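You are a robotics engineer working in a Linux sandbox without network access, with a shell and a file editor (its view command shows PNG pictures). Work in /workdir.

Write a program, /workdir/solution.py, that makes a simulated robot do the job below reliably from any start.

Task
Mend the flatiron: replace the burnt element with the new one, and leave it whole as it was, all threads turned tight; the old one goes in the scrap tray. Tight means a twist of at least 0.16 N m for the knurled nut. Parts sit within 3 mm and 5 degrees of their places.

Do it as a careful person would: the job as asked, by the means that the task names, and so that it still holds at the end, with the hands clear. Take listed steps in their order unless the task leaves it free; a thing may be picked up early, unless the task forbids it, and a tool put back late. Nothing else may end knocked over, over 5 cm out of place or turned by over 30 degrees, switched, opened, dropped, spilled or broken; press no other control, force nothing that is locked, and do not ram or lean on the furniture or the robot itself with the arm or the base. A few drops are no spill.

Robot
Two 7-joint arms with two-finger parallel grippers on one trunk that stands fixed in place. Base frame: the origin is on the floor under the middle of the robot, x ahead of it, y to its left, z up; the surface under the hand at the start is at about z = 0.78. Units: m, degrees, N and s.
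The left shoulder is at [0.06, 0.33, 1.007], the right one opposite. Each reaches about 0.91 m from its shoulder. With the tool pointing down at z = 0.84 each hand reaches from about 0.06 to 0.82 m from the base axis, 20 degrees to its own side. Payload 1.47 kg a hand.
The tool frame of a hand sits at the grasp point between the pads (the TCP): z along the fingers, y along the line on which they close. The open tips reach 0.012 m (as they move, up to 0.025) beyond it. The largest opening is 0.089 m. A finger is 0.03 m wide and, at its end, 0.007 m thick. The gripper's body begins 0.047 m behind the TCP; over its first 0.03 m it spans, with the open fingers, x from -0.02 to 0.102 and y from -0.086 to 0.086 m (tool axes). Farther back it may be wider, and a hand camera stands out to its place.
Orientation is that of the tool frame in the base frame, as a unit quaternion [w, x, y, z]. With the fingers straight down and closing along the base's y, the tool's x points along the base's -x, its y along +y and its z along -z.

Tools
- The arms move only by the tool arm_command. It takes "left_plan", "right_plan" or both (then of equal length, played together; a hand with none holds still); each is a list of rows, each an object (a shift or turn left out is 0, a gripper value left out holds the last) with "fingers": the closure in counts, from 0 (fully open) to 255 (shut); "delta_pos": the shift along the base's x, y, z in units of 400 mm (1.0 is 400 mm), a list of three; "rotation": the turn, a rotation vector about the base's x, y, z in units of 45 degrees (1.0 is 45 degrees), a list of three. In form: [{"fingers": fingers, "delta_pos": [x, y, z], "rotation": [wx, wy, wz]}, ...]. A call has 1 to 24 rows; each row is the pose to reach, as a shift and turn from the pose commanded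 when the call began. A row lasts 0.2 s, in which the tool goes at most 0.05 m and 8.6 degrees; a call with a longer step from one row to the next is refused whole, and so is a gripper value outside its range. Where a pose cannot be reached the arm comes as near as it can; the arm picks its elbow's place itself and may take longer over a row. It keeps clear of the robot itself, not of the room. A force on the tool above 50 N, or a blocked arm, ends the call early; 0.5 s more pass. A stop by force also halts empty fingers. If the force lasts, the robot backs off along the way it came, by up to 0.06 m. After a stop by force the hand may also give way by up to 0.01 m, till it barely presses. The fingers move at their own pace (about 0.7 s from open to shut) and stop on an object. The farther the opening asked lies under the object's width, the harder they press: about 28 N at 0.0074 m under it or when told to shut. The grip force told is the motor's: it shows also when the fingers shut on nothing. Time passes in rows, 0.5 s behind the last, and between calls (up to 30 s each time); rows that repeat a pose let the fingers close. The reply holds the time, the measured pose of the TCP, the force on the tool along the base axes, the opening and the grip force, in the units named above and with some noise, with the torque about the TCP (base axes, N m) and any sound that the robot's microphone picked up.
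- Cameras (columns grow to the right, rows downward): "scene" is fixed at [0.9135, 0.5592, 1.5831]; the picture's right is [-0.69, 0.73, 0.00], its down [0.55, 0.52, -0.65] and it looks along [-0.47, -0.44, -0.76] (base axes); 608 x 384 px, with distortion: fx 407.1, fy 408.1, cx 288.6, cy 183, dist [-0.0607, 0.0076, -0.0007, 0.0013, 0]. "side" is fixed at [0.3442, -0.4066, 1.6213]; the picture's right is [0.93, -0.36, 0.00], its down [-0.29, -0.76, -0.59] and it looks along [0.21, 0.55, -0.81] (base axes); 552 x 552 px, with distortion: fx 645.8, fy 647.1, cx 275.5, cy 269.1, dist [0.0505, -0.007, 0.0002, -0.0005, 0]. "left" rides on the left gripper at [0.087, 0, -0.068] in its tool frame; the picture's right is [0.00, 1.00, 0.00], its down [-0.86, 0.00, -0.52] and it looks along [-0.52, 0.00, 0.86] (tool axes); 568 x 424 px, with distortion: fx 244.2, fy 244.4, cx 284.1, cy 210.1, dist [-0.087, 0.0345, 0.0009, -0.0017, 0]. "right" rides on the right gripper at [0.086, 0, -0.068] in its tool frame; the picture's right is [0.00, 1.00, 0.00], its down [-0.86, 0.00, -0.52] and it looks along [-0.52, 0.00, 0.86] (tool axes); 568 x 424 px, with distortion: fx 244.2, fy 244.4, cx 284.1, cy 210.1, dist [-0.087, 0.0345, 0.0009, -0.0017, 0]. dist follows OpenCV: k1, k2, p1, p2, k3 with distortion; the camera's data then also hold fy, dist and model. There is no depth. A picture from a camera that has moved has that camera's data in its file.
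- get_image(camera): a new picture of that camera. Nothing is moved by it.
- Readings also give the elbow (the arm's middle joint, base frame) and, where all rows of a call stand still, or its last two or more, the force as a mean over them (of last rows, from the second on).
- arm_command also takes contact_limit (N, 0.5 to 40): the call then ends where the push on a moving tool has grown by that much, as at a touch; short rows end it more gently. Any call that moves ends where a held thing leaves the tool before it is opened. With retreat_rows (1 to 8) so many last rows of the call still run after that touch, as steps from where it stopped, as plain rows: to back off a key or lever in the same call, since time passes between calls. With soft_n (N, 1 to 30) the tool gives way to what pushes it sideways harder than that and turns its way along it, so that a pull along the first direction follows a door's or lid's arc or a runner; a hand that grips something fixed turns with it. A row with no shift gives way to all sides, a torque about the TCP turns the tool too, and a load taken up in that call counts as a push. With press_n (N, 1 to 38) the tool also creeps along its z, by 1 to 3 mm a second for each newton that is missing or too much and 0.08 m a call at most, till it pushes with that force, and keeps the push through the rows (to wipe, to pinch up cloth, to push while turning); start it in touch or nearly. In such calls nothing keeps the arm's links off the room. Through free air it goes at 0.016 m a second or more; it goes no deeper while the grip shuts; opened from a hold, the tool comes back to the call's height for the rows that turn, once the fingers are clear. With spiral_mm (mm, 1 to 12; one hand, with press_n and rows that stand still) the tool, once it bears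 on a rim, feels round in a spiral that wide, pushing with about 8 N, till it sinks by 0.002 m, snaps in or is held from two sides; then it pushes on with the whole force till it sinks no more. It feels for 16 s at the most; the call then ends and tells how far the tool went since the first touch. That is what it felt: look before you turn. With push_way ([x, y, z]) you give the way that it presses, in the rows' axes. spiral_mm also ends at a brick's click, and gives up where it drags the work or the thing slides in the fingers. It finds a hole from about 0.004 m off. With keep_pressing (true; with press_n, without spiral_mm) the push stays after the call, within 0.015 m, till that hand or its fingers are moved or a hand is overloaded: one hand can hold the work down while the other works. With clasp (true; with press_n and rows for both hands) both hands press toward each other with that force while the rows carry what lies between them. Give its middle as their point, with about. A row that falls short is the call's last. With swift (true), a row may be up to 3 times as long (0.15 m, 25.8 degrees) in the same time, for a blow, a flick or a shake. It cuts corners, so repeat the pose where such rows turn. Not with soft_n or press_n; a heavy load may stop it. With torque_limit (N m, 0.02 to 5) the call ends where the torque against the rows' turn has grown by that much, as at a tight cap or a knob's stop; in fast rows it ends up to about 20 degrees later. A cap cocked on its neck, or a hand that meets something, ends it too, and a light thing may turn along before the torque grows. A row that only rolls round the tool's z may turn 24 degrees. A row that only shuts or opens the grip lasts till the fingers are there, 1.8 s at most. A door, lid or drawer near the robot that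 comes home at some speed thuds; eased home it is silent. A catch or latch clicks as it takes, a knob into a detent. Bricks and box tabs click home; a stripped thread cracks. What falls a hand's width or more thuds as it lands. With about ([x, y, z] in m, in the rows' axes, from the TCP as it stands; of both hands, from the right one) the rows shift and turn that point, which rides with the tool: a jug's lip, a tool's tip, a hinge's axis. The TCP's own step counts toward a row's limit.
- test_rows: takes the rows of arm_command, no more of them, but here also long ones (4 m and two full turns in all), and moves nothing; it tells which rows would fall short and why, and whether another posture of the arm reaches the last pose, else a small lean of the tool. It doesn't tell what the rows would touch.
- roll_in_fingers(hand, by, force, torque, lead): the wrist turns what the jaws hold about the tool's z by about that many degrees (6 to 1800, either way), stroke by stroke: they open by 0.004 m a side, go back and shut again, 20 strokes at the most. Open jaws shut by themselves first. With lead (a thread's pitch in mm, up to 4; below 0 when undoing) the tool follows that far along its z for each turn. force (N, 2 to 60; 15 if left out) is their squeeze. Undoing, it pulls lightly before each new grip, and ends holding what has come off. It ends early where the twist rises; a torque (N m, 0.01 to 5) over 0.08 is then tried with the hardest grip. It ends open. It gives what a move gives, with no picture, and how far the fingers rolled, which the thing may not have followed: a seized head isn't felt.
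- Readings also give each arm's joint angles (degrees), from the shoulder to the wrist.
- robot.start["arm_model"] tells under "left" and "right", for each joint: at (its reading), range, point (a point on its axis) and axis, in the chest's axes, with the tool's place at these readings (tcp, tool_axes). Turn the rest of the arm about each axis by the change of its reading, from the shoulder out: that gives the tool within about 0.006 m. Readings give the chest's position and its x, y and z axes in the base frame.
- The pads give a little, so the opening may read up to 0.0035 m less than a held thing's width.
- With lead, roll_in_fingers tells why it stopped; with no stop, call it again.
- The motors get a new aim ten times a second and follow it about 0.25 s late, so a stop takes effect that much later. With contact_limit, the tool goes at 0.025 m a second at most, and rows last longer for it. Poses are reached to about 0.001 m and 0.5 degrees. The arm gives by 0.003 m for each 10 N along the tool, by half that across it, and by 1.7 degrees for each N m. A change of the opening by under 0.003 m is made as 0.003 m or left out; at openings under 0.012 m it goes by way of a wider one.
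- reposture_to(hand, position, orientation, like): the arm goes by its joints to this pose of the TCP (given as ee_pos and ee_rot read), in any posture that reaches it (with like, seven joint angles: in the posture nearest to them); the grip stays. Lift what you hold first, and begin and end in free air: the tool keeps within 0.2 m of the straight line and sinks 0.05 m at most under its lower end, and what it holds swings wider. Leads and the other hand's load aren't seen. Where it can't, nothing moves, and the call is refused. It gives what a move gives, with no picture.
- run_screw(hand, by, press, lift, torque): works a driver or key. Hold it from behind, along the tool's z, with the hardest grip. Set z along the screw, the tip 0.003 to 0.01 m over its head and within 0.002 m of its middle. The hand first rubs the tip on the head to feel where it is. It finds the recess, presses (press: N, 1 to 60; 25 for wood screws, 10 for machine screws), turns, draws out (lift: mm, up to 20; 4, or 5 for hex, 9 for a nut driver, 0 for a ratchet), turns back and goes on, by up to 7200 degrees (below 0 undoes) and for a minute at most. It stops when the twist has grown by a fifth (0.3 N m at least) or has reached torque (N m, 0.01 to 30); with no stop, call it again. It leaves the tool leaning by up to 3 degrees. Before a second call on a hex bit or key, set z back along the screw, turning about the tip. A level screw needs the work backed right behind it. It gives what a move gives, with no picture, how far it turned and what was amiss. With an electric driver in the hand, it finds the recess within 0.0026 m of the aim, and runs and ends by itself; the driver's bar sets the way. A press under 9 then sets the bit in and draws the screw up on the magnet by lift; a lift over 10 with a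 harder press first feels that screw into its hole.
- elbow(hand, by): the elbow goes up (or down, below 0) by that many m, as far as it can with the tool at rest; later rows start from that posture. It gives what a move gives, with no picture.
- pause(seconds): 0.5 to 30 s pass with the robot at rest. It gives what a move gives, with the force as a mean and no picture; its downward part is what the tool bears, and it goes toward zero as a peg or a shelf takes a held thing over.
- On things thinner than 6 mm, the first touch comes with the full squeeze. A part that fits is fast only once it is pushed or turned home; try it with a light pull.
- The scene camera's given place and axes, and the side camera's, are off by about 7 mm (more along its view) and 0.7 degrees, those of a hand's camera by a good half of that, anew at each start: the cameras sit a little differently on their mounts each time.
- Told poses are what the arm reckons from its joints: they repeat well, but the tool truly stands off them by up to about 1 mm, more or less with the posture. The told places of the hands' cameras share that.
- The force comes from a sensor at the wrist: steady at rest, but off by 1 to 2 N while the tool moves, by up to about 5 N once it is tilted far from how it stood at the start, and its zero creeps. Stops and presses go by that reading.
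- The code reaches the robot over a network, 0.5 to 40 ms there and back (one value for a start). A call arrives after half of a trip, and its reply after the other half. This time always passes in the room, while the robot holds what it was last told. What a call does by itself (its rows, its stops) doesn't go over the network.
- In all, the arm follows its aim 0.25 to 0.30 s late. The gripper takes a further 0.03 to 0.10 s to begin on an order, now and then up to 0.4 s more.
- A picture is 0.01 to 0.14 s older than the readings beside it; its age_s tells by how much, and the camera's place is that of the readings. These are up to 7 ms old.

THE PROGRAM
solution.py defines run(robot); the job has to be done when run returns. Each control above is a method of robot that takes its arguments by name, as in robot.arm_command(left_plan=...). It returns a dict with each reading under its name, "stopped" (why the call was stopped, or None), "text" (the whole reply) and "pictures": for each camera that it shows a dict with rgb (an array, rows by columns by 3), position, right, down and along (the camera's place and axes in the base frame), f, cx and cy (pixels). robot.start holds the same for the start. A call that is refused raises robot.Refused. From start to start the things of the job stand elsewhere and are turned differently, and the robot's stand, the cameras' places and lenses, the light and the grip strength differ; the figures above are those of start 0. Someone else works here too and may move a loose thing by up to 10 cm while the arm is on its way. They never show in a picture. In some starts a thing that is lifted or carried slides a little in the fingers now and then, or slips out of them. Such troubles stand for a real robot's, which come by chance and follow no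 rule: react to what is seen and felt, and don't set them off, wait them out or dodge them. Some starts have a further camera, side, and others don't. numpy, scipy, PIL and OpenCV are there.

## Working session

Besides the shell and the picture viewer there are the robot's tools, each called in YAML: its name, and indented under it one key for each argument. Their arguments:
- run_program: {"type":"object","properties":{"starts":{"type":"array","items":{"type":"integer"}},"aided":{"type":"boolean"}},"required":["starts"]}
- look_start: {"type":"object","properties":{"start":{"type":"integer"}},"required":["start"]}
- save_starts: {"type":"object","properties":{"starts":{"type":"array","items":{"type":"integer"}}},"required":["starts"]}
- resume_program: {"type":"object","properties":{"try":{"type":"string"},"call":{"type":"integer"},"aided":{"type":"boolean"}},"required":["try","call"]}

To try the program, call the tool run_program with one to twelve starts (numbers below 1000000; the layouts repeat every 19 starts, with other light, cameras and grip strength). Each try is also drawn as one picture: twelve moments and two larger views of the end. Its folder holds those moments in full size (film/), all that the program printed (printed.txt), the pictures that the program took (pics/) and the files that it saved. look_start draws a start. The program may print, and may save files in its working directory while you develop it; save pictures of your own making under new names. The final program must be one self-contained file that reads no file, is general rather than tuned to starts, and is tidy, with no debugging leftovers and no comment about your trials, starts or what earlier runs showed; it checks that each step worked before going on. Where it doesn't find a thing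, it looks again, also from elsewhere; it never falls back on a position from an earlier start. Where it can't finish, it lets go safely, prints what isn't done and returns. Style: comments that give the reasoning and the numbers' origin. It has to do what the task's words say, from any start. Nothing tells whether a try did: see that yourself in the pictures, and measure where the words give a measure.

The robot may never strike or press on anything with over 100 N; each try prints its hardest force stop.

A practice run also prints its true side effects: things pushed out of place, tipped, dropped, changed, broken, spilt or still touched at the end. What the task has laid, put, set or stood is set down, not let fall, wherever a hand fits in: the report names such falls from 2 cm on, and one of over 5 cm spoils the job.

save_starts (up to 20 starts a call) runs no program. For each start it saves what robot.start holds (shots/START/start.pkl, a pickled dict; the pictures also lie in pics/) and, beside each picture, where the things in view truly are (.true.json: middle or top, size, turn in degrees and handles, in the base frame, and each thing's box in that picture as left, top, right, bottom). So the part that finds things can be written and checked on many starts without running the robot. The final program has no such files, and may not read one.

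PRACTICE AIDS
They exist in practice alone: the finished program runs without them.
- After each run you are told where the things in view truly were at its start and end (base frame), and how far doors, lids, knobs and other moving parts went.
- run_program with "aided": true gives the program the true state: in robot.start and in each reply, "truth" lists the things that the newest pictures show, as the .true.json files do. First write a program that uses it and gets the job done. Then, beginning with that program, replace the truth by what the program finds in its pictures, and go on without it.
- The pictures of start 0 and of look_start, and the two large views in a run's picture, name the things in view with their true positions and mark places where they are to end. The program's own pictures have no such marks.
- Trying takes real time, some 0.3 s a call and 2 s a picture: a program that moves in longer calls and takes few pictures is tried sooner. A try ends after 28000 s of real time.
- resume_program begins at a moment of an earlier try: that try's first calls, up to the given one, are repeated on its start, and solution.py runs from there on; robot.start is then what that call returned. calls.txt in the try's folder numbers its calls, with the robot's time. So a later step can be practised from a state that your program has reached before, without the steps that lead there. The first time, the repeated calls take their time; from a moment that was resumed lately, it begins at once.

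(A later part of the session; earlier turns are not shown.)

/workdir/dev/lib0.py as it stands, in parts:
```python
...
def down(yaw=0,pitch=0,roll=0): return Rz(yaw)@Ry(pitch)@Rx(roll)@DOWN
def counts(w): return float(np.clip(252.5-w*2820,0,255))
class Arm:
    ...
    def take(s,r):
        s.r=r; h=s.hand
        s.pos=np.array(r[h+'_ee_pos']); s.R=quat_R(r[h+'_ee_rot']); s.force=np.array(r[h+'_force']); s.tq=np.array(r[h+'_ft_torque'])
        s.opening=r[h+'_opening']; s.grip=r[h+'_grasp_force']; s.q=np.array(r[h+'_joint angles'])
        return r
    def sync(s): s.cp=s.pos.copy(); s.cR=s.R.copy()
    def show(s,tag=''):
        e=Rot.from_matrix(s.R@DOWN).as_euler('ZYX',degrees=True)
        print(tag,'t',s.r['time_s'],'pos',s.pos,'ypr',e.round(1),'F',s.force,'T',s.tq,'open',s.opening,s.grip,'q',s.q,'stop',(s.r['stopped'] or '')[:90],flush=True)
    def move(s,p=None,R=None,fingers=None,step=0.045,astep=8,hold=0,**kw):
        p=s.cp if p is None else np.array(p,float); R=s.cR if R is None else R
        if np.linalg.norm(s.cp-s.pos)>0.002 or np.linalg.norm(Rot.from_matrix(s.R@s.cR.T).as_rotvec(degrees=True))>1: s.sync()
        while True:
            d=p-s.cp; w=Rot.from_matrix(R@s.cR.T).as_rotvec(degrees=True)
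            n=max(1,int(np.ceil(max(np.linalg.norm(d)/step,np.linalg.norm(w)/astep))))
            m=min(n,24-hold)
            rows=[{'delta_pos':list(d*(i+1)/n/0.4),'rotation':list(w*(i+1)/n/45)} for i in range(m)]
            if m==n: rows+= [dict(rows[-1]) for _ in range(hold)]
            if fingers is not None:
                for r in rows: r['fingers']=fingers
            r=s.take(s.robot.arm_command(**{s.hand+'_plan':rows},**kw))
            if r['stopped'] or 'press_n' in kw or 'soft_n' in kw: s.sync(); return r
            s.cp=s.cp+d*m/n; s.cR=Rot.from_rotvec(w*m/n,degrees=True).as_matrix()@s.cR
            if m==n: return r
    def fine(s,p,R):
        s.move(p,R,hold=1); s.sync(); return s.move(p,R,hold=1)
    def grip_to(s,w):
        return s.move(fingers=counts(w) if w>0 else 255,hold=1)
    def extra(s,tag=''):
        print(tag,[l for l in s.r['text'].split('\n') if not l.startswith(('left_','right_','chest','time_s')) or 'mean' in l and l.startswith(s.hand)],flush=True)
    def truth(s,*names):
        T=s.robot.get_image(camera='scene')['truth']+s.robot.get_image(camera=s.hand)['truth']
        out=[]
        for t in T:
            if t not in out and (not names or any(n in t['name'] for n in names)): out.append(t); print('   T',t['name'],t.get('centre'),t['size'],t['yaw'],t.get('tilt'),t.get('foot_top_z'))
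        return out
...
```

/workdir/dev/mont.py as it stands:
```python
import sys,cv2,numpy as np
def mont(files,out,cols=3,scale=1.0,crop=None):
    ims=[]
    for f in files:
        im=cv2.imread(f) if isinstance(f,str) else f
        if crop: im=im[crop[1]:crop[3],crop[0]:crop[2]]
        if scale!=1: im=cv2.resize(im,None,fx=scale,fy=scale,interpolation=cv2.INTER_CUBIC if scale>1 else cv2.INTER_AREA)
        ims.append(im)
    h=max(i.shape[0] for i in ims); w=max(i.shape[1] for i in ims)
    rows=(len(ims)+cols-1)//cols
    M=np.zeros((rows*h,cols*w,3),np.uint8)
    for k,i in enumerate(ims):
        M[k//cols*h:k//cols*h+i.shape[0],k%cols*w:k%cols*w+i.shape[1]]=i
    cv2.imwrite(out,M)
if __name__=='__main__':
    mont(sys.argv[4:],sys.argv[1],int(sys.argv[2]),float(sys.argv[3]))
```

```bash
cd /workdir; R=$(ls -d runs/* | tail -1); echo $R; cut -c1-620 $R/printed.txt | sed 's/ q \[[^]]*\]//; s/(left hand).*//'| head -70; wc -l $R/calls.txt
```

```text
runs/007_start0
repost t 518.8 pos [0.5388 0.1794 0.98  ] ypr [-91.    0.    0.2] F [-0.7 -0.7  0.1] T [ 0.09 -0.09 -0.01] open 0.0887 0.1 stop 
plate down t 524.9 pos [0.5396 0.1796 0.8286] ypr [-91.   0.   0.] F [-0.3 -0.4  0.1] T [ 0.06 -0.05 -0.02] open 0.0353 0.1 stop 
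grip plate t 526.4 pos [0.5394 0.1797 0.8286] ypr [-91.   0.   0.] F [-1.  -0.5  0. ] T [ 0.31 -0.07  0.03] open 0.0127 27.9 stop 
lift t 531.8 pos [0.5397 0.1799 0.9456] ypr [-91.1   0.    0. ] F [-0.4 -0.7 -4.8] T [ 0.09 -0.05 -0.02] open 0.0127 27.5 stop 
 ['left_mean force: [-0.17, -0.69, -4.77]', "left joints allow a turn about the tool's z of: [280.0, -70.0]"]
   T pressure plate [0.54, 0.162, 0.921] [0.159, 0.09, 0.02] -91.0 0 [0.911, 0.931]
probe (0, 0) dz -11.8 t 537.2 pos [0.539  0.1794 0.9292] ypr [-91.1   0.1   0.1] F [-0.4 -1.  -4.2] T [ 0.14 -0.05 -0.01] open 0.0127 28.0 stop 
probe (0, 1) dz -5.3 t 542.1 pos [0.5397 0.1794 0.9357] ypr [-91.1   0.1   0.1] F [-0.8 -0.5 -4.5] T [ 0.07 -0.12 -0.01] open 0.0127 28.5 stop stopped in row 5 
probe (0, 2) dz -4.6 t 546.7 pos [0.5418 0.1798 0.9364] ypr [-91.   -0.   -0.3] F [ 0.  -1.4 -3. ] T [ 0.23 -0.07 -0.04] open 0.0127 27.9 stop stopped in row 6 
probe (0, -1) dz -12.2 t 551.5 pos [0.5384 0.1801 0.9288] ypr [-91.3   0.3  -0. ] F [-0.6 -0.7 -4.4] T [ 0.09 -0.1  -0.01] open 0.0127 27.8 stop 
probe (0, -2) dz -11.9 t 556.8 pos [0.5382 0.1789 0.9291] ypr [-90.9  -0.4   0.1] F [ 0.3 -0.4 -4.1] T [ 0.07 -0.06 -0.05] open 0.0127 27.8 stop 
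probe (1, 0) dz -5.4 t 561.8 pos [0.5394 0.1789 0.9356] ypr [-91.3   0.3  -0.2] F [-1.1 -0.5 -4.4] T [ 0.07 -0.1   0.  ] open 0.0127 28.1 stop stopped in row 6 
probe (2, 0) dz -4.4 t 566.3 pos [0.5392 0.1772 0.9366] ypr [-90.8  -0.   -0.5] F [-0.3 -0.9 -2.6] T [ 0.16 -0.12 -0.05] open 0.0127 27.8 stop stopped in row 5 
probe (-1, 0) dz -11.9 t 571.1 pos [0.5392 0.1802 0.9291] ypr [-90.8   0.    0.2] F [-0.3 -0.2 -4.6] T [ 0.02 -0.04 -0.01] open 0.0127 27.8 stop 
probe (-2, 0) dz -4.7 t 576.0 pos [0.5406 0.1814 0.9363] ypr [-90.8   0.    0.2] F [-0.6 -0.1 -2.4] T [ 0.09 -0.05  0.02] open 0.0127 27.7 stop stopped in row 5 
probe (0, 3) dz -4.7 t 580.5 pos [0.543  0.1793 0.9363] ypr [-90.8   0.    0.2] F [-0.5 -1.  -2.7] T [ 0.09 -0.13 -0.01] open 0.0127 27.9 stop stopped in row 5 
probe (3, 0) dz -4.6 t 585.2 pos [0.5398 0.1763 0.9364] ypr [-90.8   0.    0. ] F [-0.1 -1.1 -2.8] T [ 0.15 -0.08 -0.02] open 0.0127 28.1 stop stopped in row 6 
   T flatiron base [0.539, 0.17, 0.843] [0.199, 0.108, 0.118] -91.0 0 [0.784, 0.902]
   T pressure plate [0.539, 0.159, 0.919] [0.159, 0.09, 0.02] -91.0 0 [0.908, 0.929]
down t 591.7 pos [0.4176 0.2556 0.8148] ypr [-91.   -0.2  -0.1] F [-0.8 -0.6 -3.7] T [ 0.11 -0.11 -0.01] open 0.0127 27.5 stop stopped in row 7 
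   T pressure plate [0.418, 0.238, 0.79] [0.159, 0.09, 0.02] -91.0 0 [0.78, 0.8]
repost t 595.9 pos [0.5393 0.1791 0.9794] ypr [-91.   -0.   -0.2] F [-0.6 -0.5  0.1] T [ 0.06 -0.08 -0.02] open 0.0357 0.0 stop 
repost t 612.2 pos [0.5406 0.262  0.9802] ypr [89.   0.1  0.2] F [-0.5 -0.7  0. ] T [ 0.1  -0.07 -0.03] open 0.0883 0.0 stop 
el down nose-side t 618.5 pos [0.5409 0.2629 0.8221] ypr [89.   0.1 -0.4] F [-0.9 -0.6  0. ] T [ 0.09 -0.13 -0.02] open 0.0552 0.1 stop 
el down heel-side t 630.6 pos [0.5404 0.2621 0.8219] ypr [-90.6  -0.   -0.2] F [-0.3 -0.5  0.3] T [ 0.06 -0.03 -0.03] open 0.0552 0.0 stop 
grip el t 631.8 pos [0.5404 0.2621 0.8219] ypr [-90.6  -0.1  -0.1] F [-0.5 -0.8  0.5] T [ 0.12 -0.05 -0.02] open 0.0341 27.6 stop 
lift t 637.2 pos [0.5408 0.2621 0.9395] ypr [-90.6   0.    0. ] F [-0.7 -0.6 -0.3] T [ 0.06 -0.06 -0.06] open 0.0341 27.5 stop 
 ['left_mean force: [-0.49, -0.48, -0.25]', "left joints allow a turn about the tool's z of: [270.0, -80.0]"]
   T burnt element [0.54, 0.171, 0.911] [0.183, 0.094, 0.016] -91.0 4 [0.897, 0.926]
probe (0, 0) dz -11.9 t 642.7 pos [0.5404 0.2623 0.925 ] ypr [-91.1  -0.3   0.2] F [-0.8 -1.  -0.3] T [ 0.15 -0.12 -0.02] open 0.0341 27.9 stop 
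   T burnt element [0.539, 0.171, 0.912] [0.183, 0.094, 0.016] -91.0 3 [0.898, 0.926]
probe (0, 1) dz -3.3 t 647.4 pos [0.5413 0.2623 0.9336] ypr [-90.8   0.3   0.2] F [-0.9 -0.9  0.1] T [ 0.06 -0.01 -0.05] open 0.0341 27.6 stop stopped in row 4 
   T burnt element [0.541, 0.171, 0.91] [0.183, 0.094, 0.016] -91.0 4 [0.895, 0.925]
probe (0, -1) dz -11.9 t 652.4 pos [0.5398 0.2625 0.925 ] ypr [-91.1   0.1  -0.1] F [ 0.5 -1.1  0.3] T [ 0.07 -0.07  0.07] open 0.0341 28.4 stop 
   T burnt element [0.537, 0.172, 0.912] [0.183, 0.094, 0.016] -91.0 4 [0.897, 0.926]
probe (1, 0) dz -12.0 t 657.8 pos [0.5401 0.2612 0.9249] ypr [-90.8  -0.2   0.1] F [-1.1 -0.4 -0.4] T [ 0.09 -0.04 -0.1 ] open 0.0341 28.2 stop 
   T burnt element [0.539, 0.17, 0.911] [0.183, 0.094, 0.016] -91.0 4 [0.897, 0.925]
probe (-1, 0) dz -3.4 t 662.5 pos [0.5414 0.2632 0.9335] ypr [-91.   -0.2   0.1] F [-0.4 -1.8  0.6] T [ 0.14  0.03 -0.03] open 0.0341 28.2 stop stopped in row 4 
   T burnt element [0.54, 0.173, 0.912] [0.183, 0.094, 0.016] -91.0 4 [0.898, 0.926]
probe (0, 2) dz -2.8 t 666.8 pos [0.5423 0.2623 0.9341] ypr [-91.    0.1   0.2] F [-1.  -0.5  0.5] T [ 0.04  0.03 -0.15] open 0.0341 27.5 stop stopped in row 4 
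   T burnt element [0.542, 0.171, 0.911] [0.183, 0.094, 0.016] -91.0 4 [0.896, 0.926]
probe (0, -2) dz -2.7 t 671.1 pos [0.5379 0.2621 0.9342] ypr [-91.5   0.1  -0.1] F [ 0.7 -0.8  0.9] T [0.06 0.   0.07] open 0.0341 28.0 stop stopped in row 4 
   T burnt element [0.536, 0.171, 0.91] [0.183, 0.094, 0.016] -92.0 4 [0.895, 0.924]
probe (2, 0) dz -12.6 t 676.0 pos [0.5401 0.2605 0.9243] ypr [-91.   -0.1  -0.1] F [-1.5  0.2  0.5] T [ 0.03  0.02 -0.19] open 0.0341 28.3 stop 
   T burnt element [0.539, 0.17, 0.911] [0.183, 0.094, 0.016] -91.0 4 [0.897, 0.925]
probe (-2, 0) dz -3.2 t 680.8 pos [0.541  0.2649 0.9337] ypr [-91.   -0.3   0. ] F [-0.8 -1.5  0.2] T [ 0.06 -0.03 -0.03] open 0.0341 27.6 stop stopped in row 4 
   T burnt element [0.539, 0.174, 0.911] [0.183, 0.094, 0.016] -91.0 4 [0.896, 0.926]
330 runs/007_start0/calls.txt
```

```bash
cd /workdir; python3 - <<'E'
import sys; sys.path.insert(0,'dev')
from mont import *
R='runs/007_start0/'
mont([R+f+'.png' for f in ['p_above','p_grip','p_up','p_mid','e01','e04','e2_above','e2_at','e1_up']],'v/a.png',3,1.15)
E
```

```text
(no output)
```

View /workdir/v/a.png

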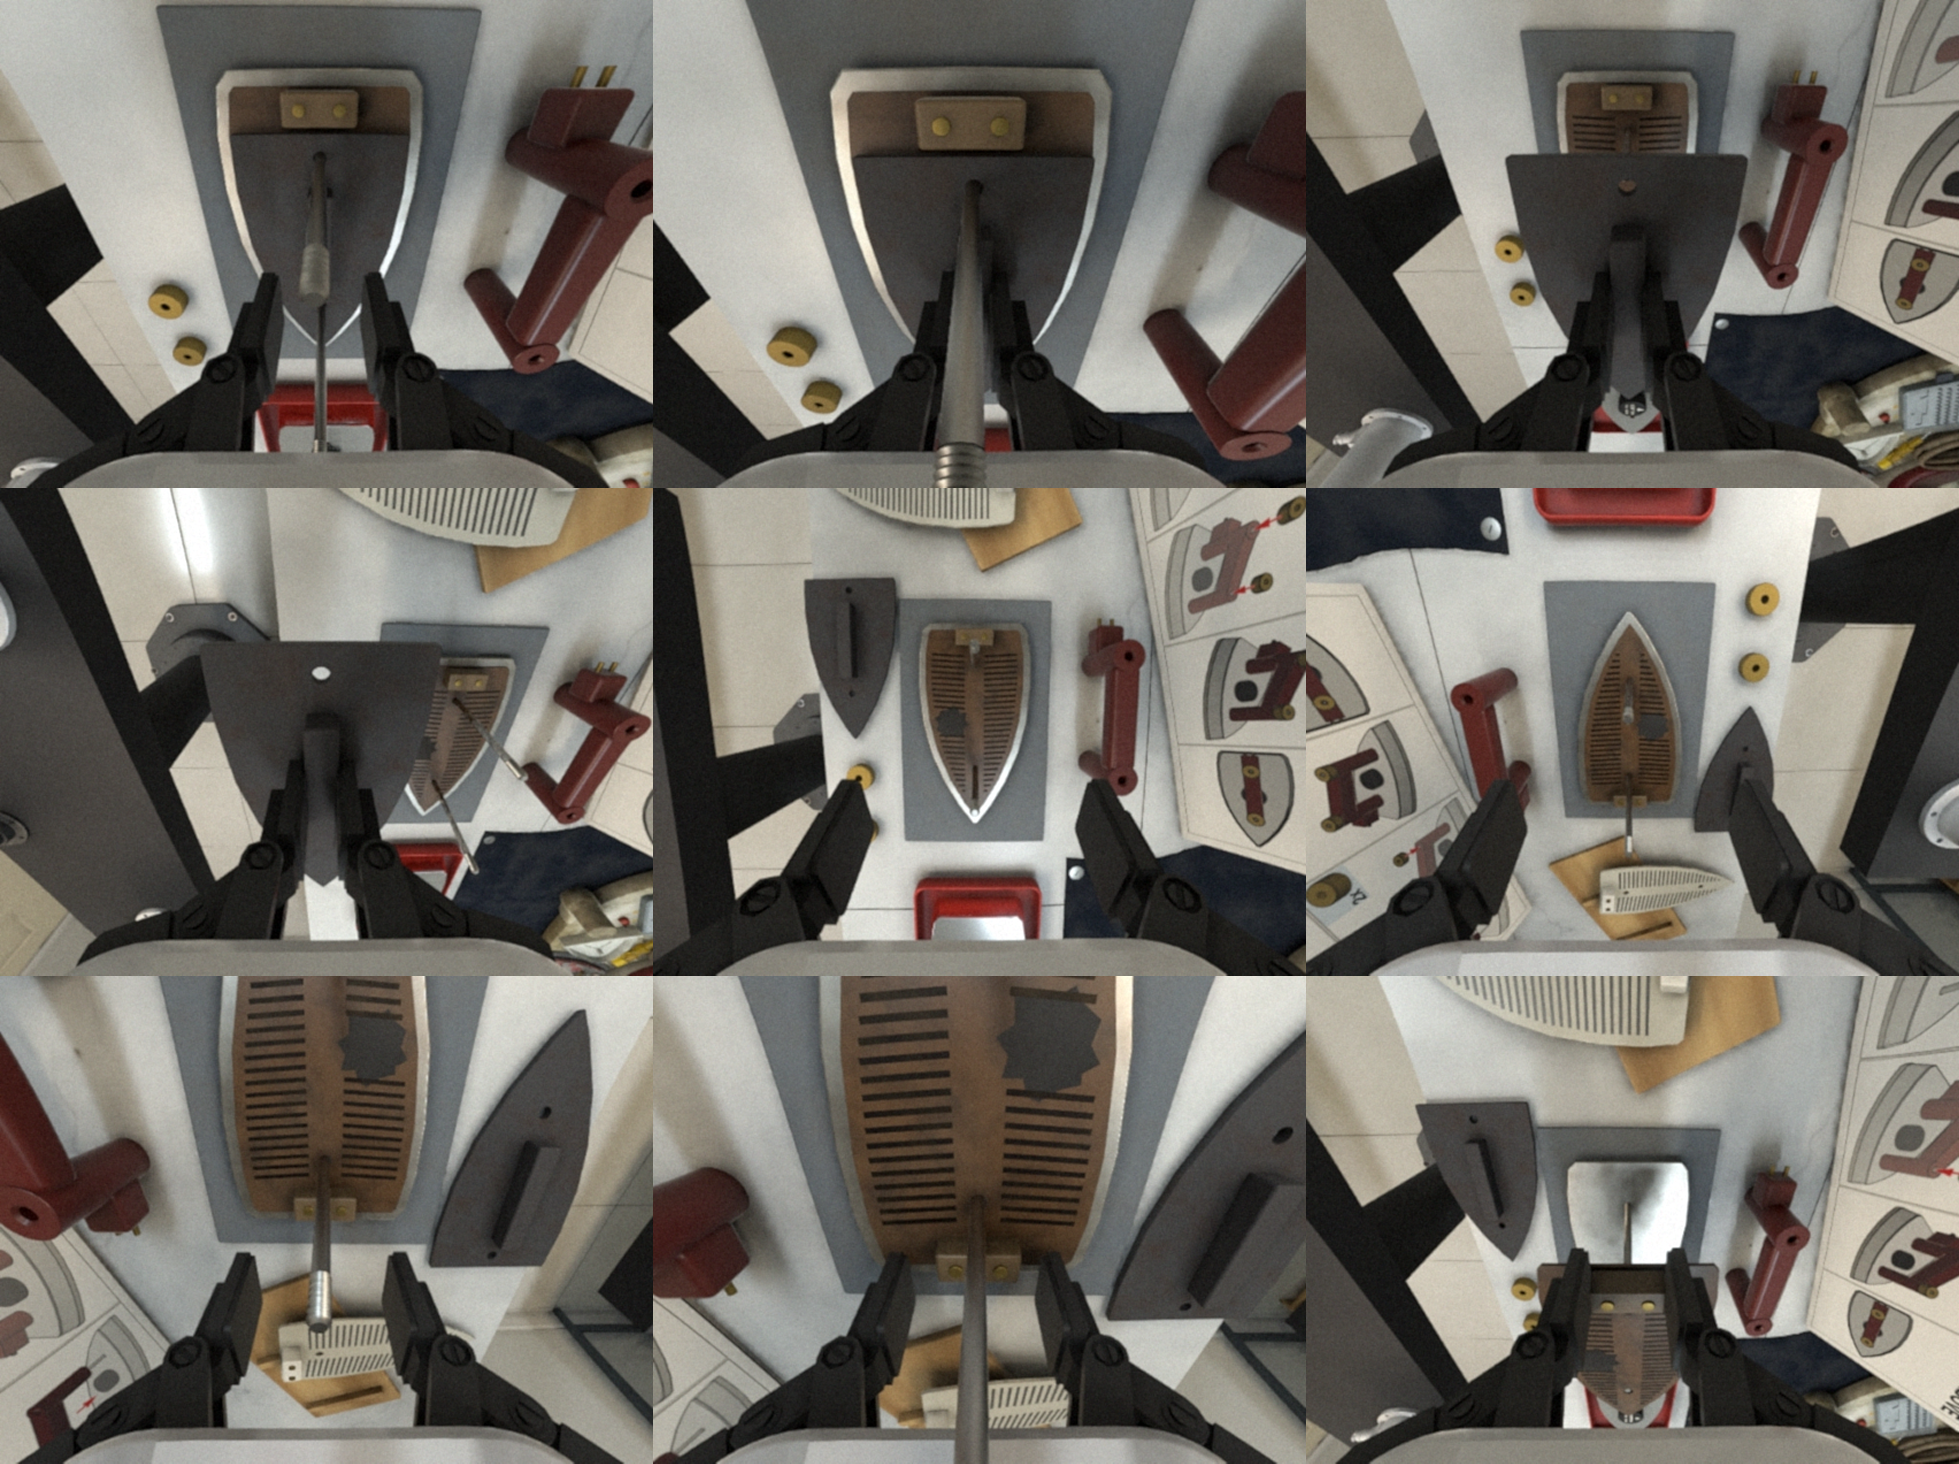

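```bash
cd /workdir; sed -n 60,80p runs/005_start0/calls.txt | tr '\n' ';'; cat > dev/e7.py <<'E'
def q_(R): 
    x,y,z,w=Rot.from_matrix(R).as_quat(); return [w,x,y,z]
def run(robot):
    L=Arm(robot,'left'); Z=np.array([0,0,1.])
    L.show('start')
    n=np.array([0.5402,0.2295,0])
    L.move(L.cp+0.02*Z)
    def rep(p,R,q7): L.take(robot.reposture_to(hand='left',position=list(p),orientation=q_(R),like=[17,10,0,105,0,65,q7])); L.sync(); L.show('repost')
    rep(n+0.96*Z,down(-30),165)
    def call(rows,**kw):
        t=L.r['time_s']; L.take(robot.arm_command(left_plan=rows,**kw)); L.sync(); L.show('  %.1fs'%(L.r['time_s']-t))
        return L.r
    def turn(deg,step=24,lead=0.001,dz=0):
        k=int(np.ceil(abs(deg)/step))
        return [{'rotation':[0,0,deg*(i+1)/k/45],'delta_pos':[0,0,(dz+lead*deg/360*(i+1)/k)/0.4]} for i in range(k)]
    R=down(-30)
    for off in [(0.002,0),(0.001,0)]:
        L.fine(n+[off[0],off[1],0.932],R); r=L.move(n+[off[0],off[1],0.917],step=0.002,contact_limit=4); L.show('set on'); L.truth('nut')
        if L.pos[2]<0.923: break
    L.sync()
    call(turn(-20,dz=-0.0007)); L.truth('nut')
    call(turn(-300)); L.truth('nut')
    z0=L.pos.copy(); r=L.move(L.cp+0.008*Z,step=0.002,contact_limit=5); L.show('pull'); L.move(z0)
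    total=320
    for s in range(8):
        op=counts(0.032)
        try:
            call([{'fingers':op}]+[dict(r,fingers=op) for r in turn(320,36 if s==0 else 24,0)],**({'swift':True} if s==0 else {}))
        except robot.Refused as e:
            print(e); call([{'fingers':op}]+[dict(r,fingers=op) for r in turn(320,24,0)])
        if total>1900: break
        r=call([{'fingers':255}]+turn(-320),torque_limit=0.15); total+=320; L.truth('nut','base') if s%2 else 0
        if r['stopped']: break
    print('total',total)
    call([{'fingers':255}])
    r=call(turn(-280,12),torque_limit=0.1); L.truth('nut','base')
    for i in range(6):
        call(turn(-3,1)+turn(-3)*3); L.extra()
        if abs(L.tq[2])>0.25: break
    L.truth('nut','base')
    L.take(robot.roll_in_fingers(hand='left',by=90,force=15,lead=1.0,torque=0.25)); L.sync(); L.show('roll'); L.extra(); L.truth('nut','base')
    L.move(R=down(-200)) ; L.grip_to(0)
    for i in range(8):
        call(turn(3,1)+turn(3)*3)
    L.truth('nut','base')
E
cat dev/lib0.py dev/e7.py > solution.py
```

```text
60 401.5 s arm_command;61 402.5 s arm_command;62 403.4 s arm_command;63 404.8 s arm_command;64 406.1 s arm_command;65 406.1 s get_image;66 406.1 s get_image;67 406.9 s arm_command;68 408.3 s arm_command;69 410.5 s arm_command;70 410.5 s get_image;71 410.5 s get_image;72 411.3 s arm_command;73 411.4 s get_image;74 412.9 s arm_command;75 414.5 s arm_command;76 416.2 s arm_command;77 417.4 s arm_command;78 418.7 s arm_command;79 420.2 s arm_command;80 421.1 s arm_command;
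```

resume_program:
  try: "runs/005_start0"
  call: 71
  aided: true

```text
start 0: the program ran to its end; ended at 525 s after 63 calls; force stops 0; side effects: di nut0 is still touched; picture: runs/008_start0/film.png
truly, at the start (base frame, m): flatiron base middle [0.539, 0.17, 0.843], turned -91.0 degrees; new element middle [0.489, 0.404, 0.8], turned 176.0 degrees; chrome hood middle [0.539, 0.17, 0.812], turned -91.0 degrees; red flatiron handle middle [0.54, 0.189, 0.853], turned -91.0 degrees; knurled nut middle [0.54, 0.23, 0.894], turned -91.0 degrees; knurled nut middle [0.538, 0.13, 0.894], turned -91.0 degrees; scrap top [0.537, -0.113, 0.784], turned -91.0 degrees; element rest middle [0.553, 0.438, 0.788], turned -65.0 degrees; scrap tray middle [0.537, -0.113, 0.791], turned -91.0 degrees; grey silicone mat middle [0.539, 0.17, 0.782], turned -91.0 degrees
truly, at the end (base frame, m): flatiron base middle [0.54, 0.171, 0.843], turned -92.0 degrees; new element middle [0.489, 0.404, 0.8], turned 176.0 degrees; chrome hood middle [0.54, 0.171, 0.812], turned -92.0 degrees; red flatiron handle middle [0.541, 0.19, 0.853], turned -92.0 degrees; knurled nut middle [0.542, 0.23, 0.894], turned -154.0 degrees; knurled nut middle [0.538, 0.13, 0.9], turned -93.0 degrees; scrap top [0.537, -0.113, 0.784], turned -91.0 degrees; grey silicone mat middle [0.539, 0.17, 0.782], turned -91.0 degrees; element rest middle [0.553, 0.438, 0.788], turned -65.0 degrees; flatiron leaflet middle [0.82, 0.267, 0.913], turned -78.0 degrees; scrap tray middle [0.537, -0.113, 0.791], turned -91.0 degrees; plastic cup middle [0.73, 0.57, 0.83], turned -90.0 degrees
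e: [-0.23, -0.61, 0.26]', "left joints allow a turn about the tool's z of: [40.0, -310.0]"]
   T flatiron base [0.54, 0.17, 0.843] [0.199, 0.108, 0.118] -92.0 0 [0.784, 0.902]
   T knurled nut [0.542, 0.23, 0.895] [0.026, 0.025, 0.012] -87.0 0 [0.889, 0.901]
   T knurled nut [0.538, 0.13, 0.9] [0.026, 0.025, 0.012] -93.0 0 [0.894, 0.906]
roll t 506.1 pos [0.5412 0.2295 0.9213] ypr [62.  -0.1  0.2] F [-0.4 -0.3  0.3] T [ 0.04 -0.06 -0.01] open 0.0387 0.0 q [   0.5    7.    11.8  116.4   -1.9   56.9 -104.7] stop 
 ['left_mean force: [-0.44, -0.37, 0.28]', 'fingers rolled: 90.0', 'strokes: 2']
   T flatiron base [0.54, 0.171, 0.843] [0.199, 0.108, 0.118] -92.0 0 [0.784, 0.902]
   T knurled nut [0.542, 0.23, 0.894] [0.026, 0.025, 0.012] -178.0 0 [0.888, 0.9]
   T knurled nut [0.538, 0.13, 0.9] [0.026, 0.025, 0.012] -93.0 0 [0.894, 0.906]
  1.7s t 512.3 pos [0.5411 0.2296 0.9211] ypr [162.8  -0.1   0. ] F [-0.4 -0.4  0. ] T [ 0.03 -0.05 -0.01] open 0.026 28.0 q [  5.7   6.9   6.3 116.4  -0.9  56.8  -4.8] stop 
  1.8s t 514.1 pos [0.5411 0.2296 0.9211] ypr [165.6  -0.1   0. ] F [-0.5 -0.5  0.6] T [ 0.07 -0.09 -0.02] open 0.026 27.5 q [  5.9   6.9   6.1 116.4  -0.9  56.8  -1.8] stop 
  1.8s t 515.9 pos [0.5411 0.2296 0.9212] ypr [168.7  -0.1   0. ] F [-0.5 -0.4  0.3] T [ 0.05 -0.08 -0.03] open 0.026 28.0 q [  6.    6.9   6.  116.4  -0.9  56.8   1.1] stop 
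  1.7s t 517.6 pos [0.5411 0.2296 0.9212] ypr [172.   -0.1   0. ] F [-0.5 -0.4  0.2] T [ 0.04 -0.07 -0.02] open 0.026 27.7 q [  6.2   6.9   5.8 116.4  -0.9  56.8   4.4] stop 
  1.8s t 519.4 pos [0.5411 0.2296 0.9212] ypr [175.   -0.1   0. ] F [-0.6 -0.3  0.1] T [ 0.04 -0.09 -0.02] open 0.026 28.3 q [  6.4   6.9   5.6 116.4  -0.8  56.8   7.4] stop 
  1.7s t 521.1 pos [0.5411 0.2296 0.9212] ypr [178.1  -0.1   0. ] F [-0.3 -0.3  0.1] T [ 0.03 -0.04 -0.03] open 0.026 27.6 q [  6.5   6.9   5.5 116.4  -0.8  56.8  10.4] stop 
  1.8s t 522.9 pos [0.5411 0.2296 0.9212] ypr [-179.1   -0.1   -0.1] F [-0.5 -0.7 -0.3] T [ 0.09 -0.08 -0.01] open 0.026 28.4 q [  6.7   6.9   5.3 116.4  -0.8  56.8  13.3] stop 
  1.8s t 524.7 pos [0.5411 0.2296 0.9212] ypr [-176.    -0.1   -0.1] F [-0.5 -0.5 -0.1] T [ 0.05 -0.07 -0.02] open 0.026 27.8 q [  6.8   6.9   5.1 116.4  -0.8  56.8  16.3] stop 
   T flatiron base [0.54, 0.171, 0.843] [0.199, 0.108, 0.118] -92.0 0 [0.784, 0.902]
   T knurled nut [0.542, 0.23, 0.894] [0.026, 0.025, 0.012] -154.0 0 [0.888, 0.9]
   T knurled nut [0.538, 0.13, 0.9] [0.026, 0.025, 0.012] -93.0 0 [0.894, 0.906]
```

```bash
cd /workdir; R=$(ls -d runs/* | tail -1); echo $R; cut -c1-620 $R/printed.txt | sed 's/ q \[\([^]]*\) \([^ ]*\)\]/ q7 \2/; s/(left hand)//; s/\[0.026, 0.025, 0.012\]//'| grep -v 'T knurled nut \[0.53[89], 0.1[23]' | grep -v "joints allow" | head -90; wc -l $R/calls.txt
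```

```text
runs/008_start0
start t 410.5 pos [0.5403 0.2297 0.9346] ypr [-61.2   0.    0. ] F [-0.4 -0.3 -0.6] T [ 0.04 -0.05  0.  ] open 0.0248 27.9 q7  stop 
repost t 413.5 pos [0.5403 0.2293 0.9605] ypr [-29.9  -0.1   0.1] F [-0.6 -0.7 -0.6] T [ 0.08 -0.07  0.01] open 0.0248 27.7 q7 161.7 stop 
set on t 416.9 pos [0.5426 0.2293 0.9284] ypr [-30.    0.1  -0.4] F [-0.5 -0.4  0.5] T [ 0.08 -0.02  0.  ] open 0.0248 27.6 q7 161.1 stop stopped in row 5 : the force on the tool changed by as much as was asked; the c
   T knurled nut [0.543, 0.23, 0.908]  -30.0 1 [0.902, 0.914]
set on t 420.6 pos [0.5417 0.2299 0.9284] ypr [-30.   -0.1   0.1] F [-0.2 -0.3 -0.1] T [ 0.03 -0.04  0.  ] open 0.0248 28.1 q7 161.5 stop stopped in row 5 : the force on the tool changed by as much as was asked; the c
   T knurled nut [0.542, 0.23, 0.908]  -30.0 1 [0.902, 0.914]
  0.8s t 421.4 pos [0.5419 0.2297 0.9284] ypr [-50.1  -0.2   0.1] F [-0.9 -0.5  2.2] T [ 0.01 -0.05  0.  ] open 0.0248 27.6 q7 141.3 stop 
   T knurled nut [0.542, 0.23, 0.908]  -50.0 1 [0.902, 0.914]
  3.2s t 424.6 pos [0.5412 0.2291 0.9273] ypr [ 9.6  0.4 -0.1] F [-2.8 -1.7  2.2] T [-0.03  0.05  0.01] open 0.0248 27.9 q7 -157.5 stop 
   T knurled nut [0.541, 0.23, 0.907]  10.0 1 [0.901, 0.913]
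pull t 426.3 pos [0.5419 0.2298 0.9341] ypr [10.   0.2 -0.1] F [-0.5 -0.5 -0.6] T [ 0.06 -0.07  0.  ] open 0.0248 28.1 q7 -157.2 stop 
row 2 steps farther than a row can; nothing moved
  3.8s t 430.9 pos [0.5414 0.2294 0.9267] ypr [-29.9   0.3   0.1] F [ 0.  -0.6  0. ] T [ 0.08  0.   -0.01] open 0.0319 0.1 q7 161.6 stop 
  3.7s t 434.6 pos [0.542  0.2298 0.9259] ypr [9.8 0.1 0. ] F [-1.  -0.2  0.1] T [ 0.01 -0.08 -0.01] open 0.0251 28.1 q7 -157.1 stop 
  3.9s t 438.5 pos [0.5415 0.2302 0.9262] ypr [-30.   -0.1   0.3] F [-0.3 -0.7 -0.1] T [ 0.09 -0.03  0.01] open 0.0319 0.0 q7 161.6 stop 
  3.9s t 442.4 pos [0.5412 0.2296 0.9254] ypr [9.6 0.2 0. ] F [-1.4 -0.4  2.9] T [ 0.07 -0.08  0.01] open 0.0257 27.1 q7 -157.1 stop 
   T flatiron base [0.54, 0.17, 0.843] [0.199, 0.108, 0.118] -92.0 0 [0.784, 0.902]
   T knurled nut [0.541, 0.23, 0.898]  90.0 0 [0.892, 0.904]
  3.8s t 446.2 pos [0.5417 0.2301 0.9251] ypr [-29.7   0.    0.1] F [-0.4 -0.8  0. ] T [ 0.1  -0.04  0.  ] open 0.0325 0.1 q7 161.8 stop 
  3.8s t 450.0 pos [0.5414 0.2295 0.9245] ypr [10.  0.  0.] F [-0.8 -0.3  0. ] T [ 0.04 -0.06  0.02] open 0.0257 27.7 q7 -156.8 stop 
  3.9s t 453.9 pos [0.5415 0.2296 0.9239] ypr [-30.1   0.    0.1] F [-0.8 -0.5  0.2] T [ 0.06 -0.11  0.  ] open 0.0329 0.2 q7 161.5 stop 
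  3.8s t 457.7 pos [0.5418 0.2297 0.9234] ypr [10.   0.1  0.1] F [-0.8 -0.4  0.2] T [ 0.04 -0.1  -0.02] open 0.026 28.1 q7 -156.7 stop 
   T flatiron base [0.54, 0.17, 0.843] [0.199, 0.108, 0.118] -92.0 0 [0.784, 0.902]
   T knurled nut [0.542, 0.23, 0.896]  170.0 0 [0.89, 0.902]
  4.0s t 461.7 pos [0.5416 0.2295 0.9235] ypr [-29.9   0.1  -0.1] F [-0.8 -0.3  0.2] T [ 0.03 -0.12  0.  ] open 0.0319 0.1 q7 161.6 stop 
  3.8s t 465.5 pos [0.5419 0.2295 0.9225] ypr [10.1  0.1  0. ] F [-0.8 -0.3  0. ] T [ 0.04 -0.08 -0.03] open 0.026 27.8 q7 -156.6 stop 
  3.8s t 469.3 pos [0.5412 0.2297 0.9225] ypr [-29.9   0.1   0.1] F [-0.7 -0.5  0.3] T [ 0.05 -0.09  0.  ] open 0.0319 0.0 q7 161.7 stop 
total 1920
  0.9s t 470.2 pos [0.5419 0.2291 0.9223] ypr [-30.    0.2  -0.1] F [-0.7 -1.2  0.3] T [ 0.07 -0.03  0.  ] open 0.0257 28.3 q7 161.6 stop 
  5.4s t 475.6 pos [0.5417 0.2303 0.9219] ypr [49.9 -0.2  0.1] F [-0.4  0.  -0.1] T [ 0.    0.02 -0.02] open 0.0257 28.2 q7 -116.9 stop 
   T flatiron base [0.54, 0.17, 0.843] [0.199, 0.108, 0.118] -92.0 0 [0.784, 0.902]
   T knurled nut [0.542, 0.23, 0.895]  -70.0 0 [0.889, 0.901]
  1.9s t 477.5 pos [0.5417 0.2303 0.9219] ypr [46.9 -0.   0.1] F [-0.4 -0.5 -0.2] T [ 0.05 -0.06  0.02] open 0.0257 28.2 q7  stop 
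  1.7s t 479.2 pos [0.5418 0.2302 0.9219] ypr [43.9 -0.   0.1] F [-0.5 -0.5  0.3] T [ 0.06 -0.08 -0.02] open 0.0257 27.9 q7 -122.9 stop 
  1.8s t 481.0 pos [0.5418 0.2302 0.9219] ypr [40.9 -0.1  0.1] F [-0.4 -0.5 -0.2] T [ 0.06 -0.08  0.  ] open 0.0257 28.3 q7 -125.9 stop 
  1.8s t 482.8 pos [0.5418 0.2302 0.9219] ypr [38.2 -0.1  0.1] F [-0.4 -0.4  0. ] T [ 0.03 -0.06  0.  ] open 0.0257 28.0 q7 -128.6 stop 
  1.7s t 484.5 pos [0.5418 0.2302 0.9219] ypr [35.2 -0.   0.1] F [-0.1 -0.5  0.2] T [ 0.04 -0.04 -0.01] open 0.0257 28.0 q7 -131.6 stop 
  1.8s t 486.3 pos [0.5419 0.2301 0.9219] ypr [32.2 -0.   0.1] F [ 0.  -0.6  0.4] T [ 0.06 -0.02  0.01] open 0.0257 27.7 q7 -134.6 stop 
   T flatiron base [0.54, 0.17, 0.843] [0.199, 0.108, 0.118] -92.0 0 [0.784, 0.902]
   T knurled nut [0.542, 0.23, 0.895]  -87.0 0 [0.889, 0.901]
roll t 506.1 pos [0.5412 0.2295 0.9213] ypr [62.  -0.1  0.2] F [-0.4 -0.3  0.3] T [ 0.04 -0.06 -0.01] open 0.0387 0.0 q7 -104.7 stop 
 ['left_mean force: [-0.44, -0.37, 0.28]', 'fingers rolled: 90.0', 'strokes: 2']
   T flatiron base [0.54, 0.171, 0.843] [0.199, 0.108, 0.118] -92.0 0 [0.784, 0.902]
   T knurled nut [0.542, 0.23, 0.894]  -178.0 0 [0.888, 0.9]
  1.7s t 512.3 pos [0.5411 0.2296 0.9211] ypr [162.8  -0.1   0. ] F [-0.4 -0.4  0. ] T [ 0.03 -0.05 -0.01] open 0.026 28.0 q7 -4.8 stop 
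  1.8s t 514.1 pos [0.5411 0.2296 0.9211] ypr [165.6  -0.1   0. ] F [-0.5 -0.5  0.6] T [ 0.07 -0.09 -0.02] open 0.026 27.5 q7 -1.8 stop 
  1.8s t 515.9 pos [0.5411 0.2296 0.9212] ypr [168.7  -0.1   0. ] F [-0.5 -0.4  0.3] T [ 0.05 -0.08 -0.03] open 0.026 28.0 q7 1.1 stop 
  1.7s t 517.6 pos [0.5411 0.2296 0.9212] ypr [172.   -0.1   0. ] F [-0.5 -0.4  0.2] T [ 0.04 -0.07 -0.02] open 0.026 27.7 q7 4.4 stop 
  1.8s t 519.4 pos [0.5411 0.2296 0.9212] ypr [175.   -0.1   0. ] F [-0.6 -0.3  0.1] T [ 0.04 -0.09 -0.02] open 0.026 28.3 q7 7.4 stop 
  1.7s t 521.1 pos [0.5411 0.2296 0.9212] ypr [178.1  -0.1   0. ] F [-0.3 -0.3  0.1] T [ 0.03 -0.04 -0.03] open 0.026 27.6 q7 10.4 stop 
  1.8s t 522.9 pos [0.5411 0.2296 0.9212] ypr [-179.1   -0.1   -0.1] F [-0.5 -0.7 -0.3] T [ 0.09 -0.08 -0.01] open 0.026 28.4 q7 13.3 stop 
  1.8s t 524.7 pos [0.5411 0.2296 0.9212] ypr [-176.    -0.1   -0.1] F [-0.5 -0.5 -0.1] T [ 0.05 -0.07 -0.02] open 0.026 27.8 q7 16.3 stop 
   T flatiron base [0.54, 0.171, 0.843] [0.199, 0.108, 0.118] -92.0 0 [0.784, 0.902]
   T knurled nut [0.542, 0.23, 0.894]  -154.0 0 [0.888, 0.9]
133 runs/008_start0/calls.txt
```

```bash
cd /workdir; cat > dev/e8.py <<'E'
def run(robot):
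    L=Arm(robot,'left'); Z=np.array([0,0,1.])
    def call(rows,**kw):
        t=L.r['time_s']; L.take(robot.arm_command(left_plan=rows,**kw)); L.sync(); L.show('  %.1fs'%(L.r['time_s']-t))
        return L.r
    def turn(deg,step=24,lead=0.001,dz=0):
        k=int(np.ceil(abs(deg)/step))
        return [{'rotation':[0,0,deg*(i+1)/k/45],'delta_pos':[0,0,(dz+lead*deg/360*(i+1)/k)/0.4]} for i in range(k)]
    op=counts(0.032)
    def back(d): call([{'fingers':op}]+[dict(r,fingers=op) for r in turn(d,24,0)])
    back(140)
    call([{'fingers':255}]+turn(-276,12),torque_limit=0.08); L.extra(); L.truth('nut','base')
    for i in range(10):
        call(turn(-4,2)+turn(-4)*2)
        if abs(L.tq[2])>0.25: break
    L.truth('nut','base')
    call([{'fingers':op}]); L.truth('nut','base'); call([{'fingers':255}])
    print('loosen')
    for i in range(6):
        call(turn(4,2)+turn(4)*2)
    call(turn(90)); L.truth('nut','base')
    L.take(robot.roll_in_fingers(hand='left',by=200,force=15,lead=1.0,torque=0.25)); L.sync(); L.show('roll'); L.extra(); L.truth('nut','base')
    call([{'fingers':255}])
    for i in range(4):
        call(turn(-3,1.5)+turn(-3)*2)
    L.truth('nut','base')
    call([{'fingers':op}]); L.move(L.cp+0.03*Z)
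    n=[0.5385,0.13,0.9215]
    L.move([n[0],n[1],0.95]); L.move(R=down(-40)); L.fine(n,down(-40))
    for i in range(8):
        r=call([{'fingers':255}]+turn(-300),torque_limit=0.1)
        if r['stopped']: break
        back(300)
    L.extra(); L.truth('nut','base')
    for i in range(4):
        call(turn(-3,1.5)+turn(-3)*2)
    L.truth('nut','base')
E
cat dev/lib0.py dev/e8.py > solution.py
```

```text
(no output)
```

resume_program:
  try: "runs/008_start0"
  call: 133
  aided: true

```text
start 0: the program ran to its end; ended at 649 s after 68 calls; force stops 0; side effects: di nut1 is still touched; picture: runs/009_start0/film.png
truly, at the start (base frame, m): flatiron base middle [0.539, 0.17, 0.843], turned -91.0 degrees; new element middle [0.489, 0.404, 0.8], turned 176.0 degrees; chrome hood middle [0.539, 0.17, 0.812], turned -91.0 degrees; red flatiron handle middle [0.54, 0.189, 0.853], turned -91.0 degrees; knurled nut middle [0.54, 0.23, 0.894], turned -91.0 degrees; knurled nut middle [0.538, 0.13, 0.894], turned -91.0 degrees; scrap top [0.537, -0.113, 0.784], turned -91.0 degrees; element rest middle [0.553, 0.438, 0.788], turned -65.0 degrees; scrap tray middle [0.537, -0.113, 0.791], turned -91.0 degrees; grey silicone mat middle [0.539, 0.17, 0.782], turned -91.0 degrees
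truly, at the end (base frame, m): flatiron base middle [0.54, 0.171, 0.843], turned -92.0 degrees; new element middle [0.489, 0.404, 0.8], turned 176.0 degrees; chrome hood middle [0.54, 0.171, 0.812], turned -92.0 degrees; red flatiron handle middle [0.541, 0.19, 0.853], turned -92.0 degrees; knurled nut middle [0.542, 0.23, 0.894], turned -14.0 degrees; knurled nut middle [0.539, 0.13, 0.894], turned -121.0 degrees; scrap top [0.537, -0.113, 0.784], turned -91.0 degrees; grey silicone mat middle [0.539, 0.17, 0.782], turned -91.0 degrees; scrap tray middle [0.537, -0.113, 0.791], turned -91.0 degrees; flatiron leaflet middle [0.82, 0.267, 0.913], turned -78.0 degrees; element rest middle [0.553, 0.438, 0.788], turned -65.0 degrees
] ypr [-39.7  -0.3  -0. ] F [-0.6 -0.1 -0.1] T [ 0.   -0.09 -0.03] open 0.0329 0.0 q [ 25.8  11.7  -3.5 110.9   0.9  57.2 162.3] stop 
  4.4s t 630.9 pos [0.5383 0.1301 0.917 ] ypr [19.9  0.1  0.1] F [-3.2 -2.5  0.4] T [ 0.11 -0.11 -0.01] open 0.0248 27.5 q [  -0.1   13.2   24.4  110.4   -6.4   57.9 -132.9] stop 
  3.6s t 634.5 pos [0.5382 0.1303 0.9168] ypr [-39.6  -0.1   0. ] F [-0.5 -0.4  0.4] T [ 0.05 -0.06 -0.02] open 0.0319 0.0 q [ 26.   11.8  -3.5 110.8   0.8  57.2 162.5] stop 
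  3.5s t 638.0 pos [0.5382 0.1304 0.916 ] ypr [19.8  0.   0. ] F [-2.6 -1.9  0.1] T [ 0.05 -0.04 -0.02] open 0.026 28.0 q [   0.    13.1   24.3  110.6   -6.3   57.6 -133.1] stop 
  3.6s t 641.6 pos [0.5381 0.1308 0.9158] ypr [-39.7  -0.1   0. ] F [-0.3 -0.2  0. ] T [ 0.03 -0.04 -0.02] open 0.0319 0.1 q [ 26.2  11.9  -3.8 110.9   0.9  57.1 162.2] stop 
  1.9s t 643.5 pos [0.538  0.1302 0.9159] ypr [-115.9   -0.3   -0. ] F [-1.  -1.   0.2] T [ 0.09  0.   -0.1 ] open 0.0248 27.7 q [ 19.7  12.    3.1 110.7  -0.4  57.4  87. ] stop stopped in row 6 (left hand): the torque grew by the amount asked; the commanded pose is n
 ["left joints allow a turn about the tool's z of: [270.0, -90.0]", 'stopped in row 6 (left hand): the torque grew by the amount asked; the commanded pose is now the measured one']
   T flatiron base [0.54, 0.171, 0.843] [0.199, 0.108, 0.118] -92.0 0 [0.784, 0.902]
   T knurled nut [0.542, 0.23, 0.894] [0.026, 0.025, 0.012] -14.0 0 [0.888, 0.9]
   T knurled nut [0.539, 0.13, 0.894] [0.026, 0.025, 0.012] -116.0 0 [0.888, 0.9]
  1.4s t 644.9 pos [0.5382 0.1306 0.9159] ypr [-118.3   -0.4    0. ] F [0.3 0.3 0. ] T [ 0.04 -0.02  0.21] open 0.0248 27.2 q [ 19.5  12.    3.3 110.7  -0.4  57.4  84.5] stop 
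  1.4s t 646.3 pos [0.5381 0.1305 0.9159] ypr [-121.4   -0.4    0. ] F [-0.8 -0.6  0.8] T [ 0.11 -0.02  0.29] open 0.0248 27.7 q [ 19.2  12.    3.5 110.7  -0.4  57.4  81.5] stop 
  1.4s t 647.7 pos [0.5382 0.1306 0.9159] ypr [-124.5   -0.4    0. ] F [-0.2 -0.5  0.4] T [ 0.03 -0.06  0.3 ] open 0.0251 28.1 q [ 18.9  12.1   3.8 110.6  -0.5  57.5  78.5] stop 
  1.3s t 649.0 pos [0.5383 0.1307 0.9159] ypr [-127.5   -0.4    0.1] F [-0.1 -0.8  0.5] T [0.12 0.   0.24] open 0.0251 28.1 q [ 18.7  12.1   4.1 110.6  -0.5  57.5  75.3] stop 
   T flatiron base [0.54, 0.171, 0.843] [0.199, 0.108, 0.118] -92.0 0 [0.784, 0.902]
   T knurled nut [0.542, 0.23, 0.894] [0.026, 0.025, 0.012] -14.0 0 [0.888, 0.9]
   T knurled nut [0.539, 0.13, 0.894] [0.026, 0.025, 0.012] -121.0 0 [0.888, 0.9]
```

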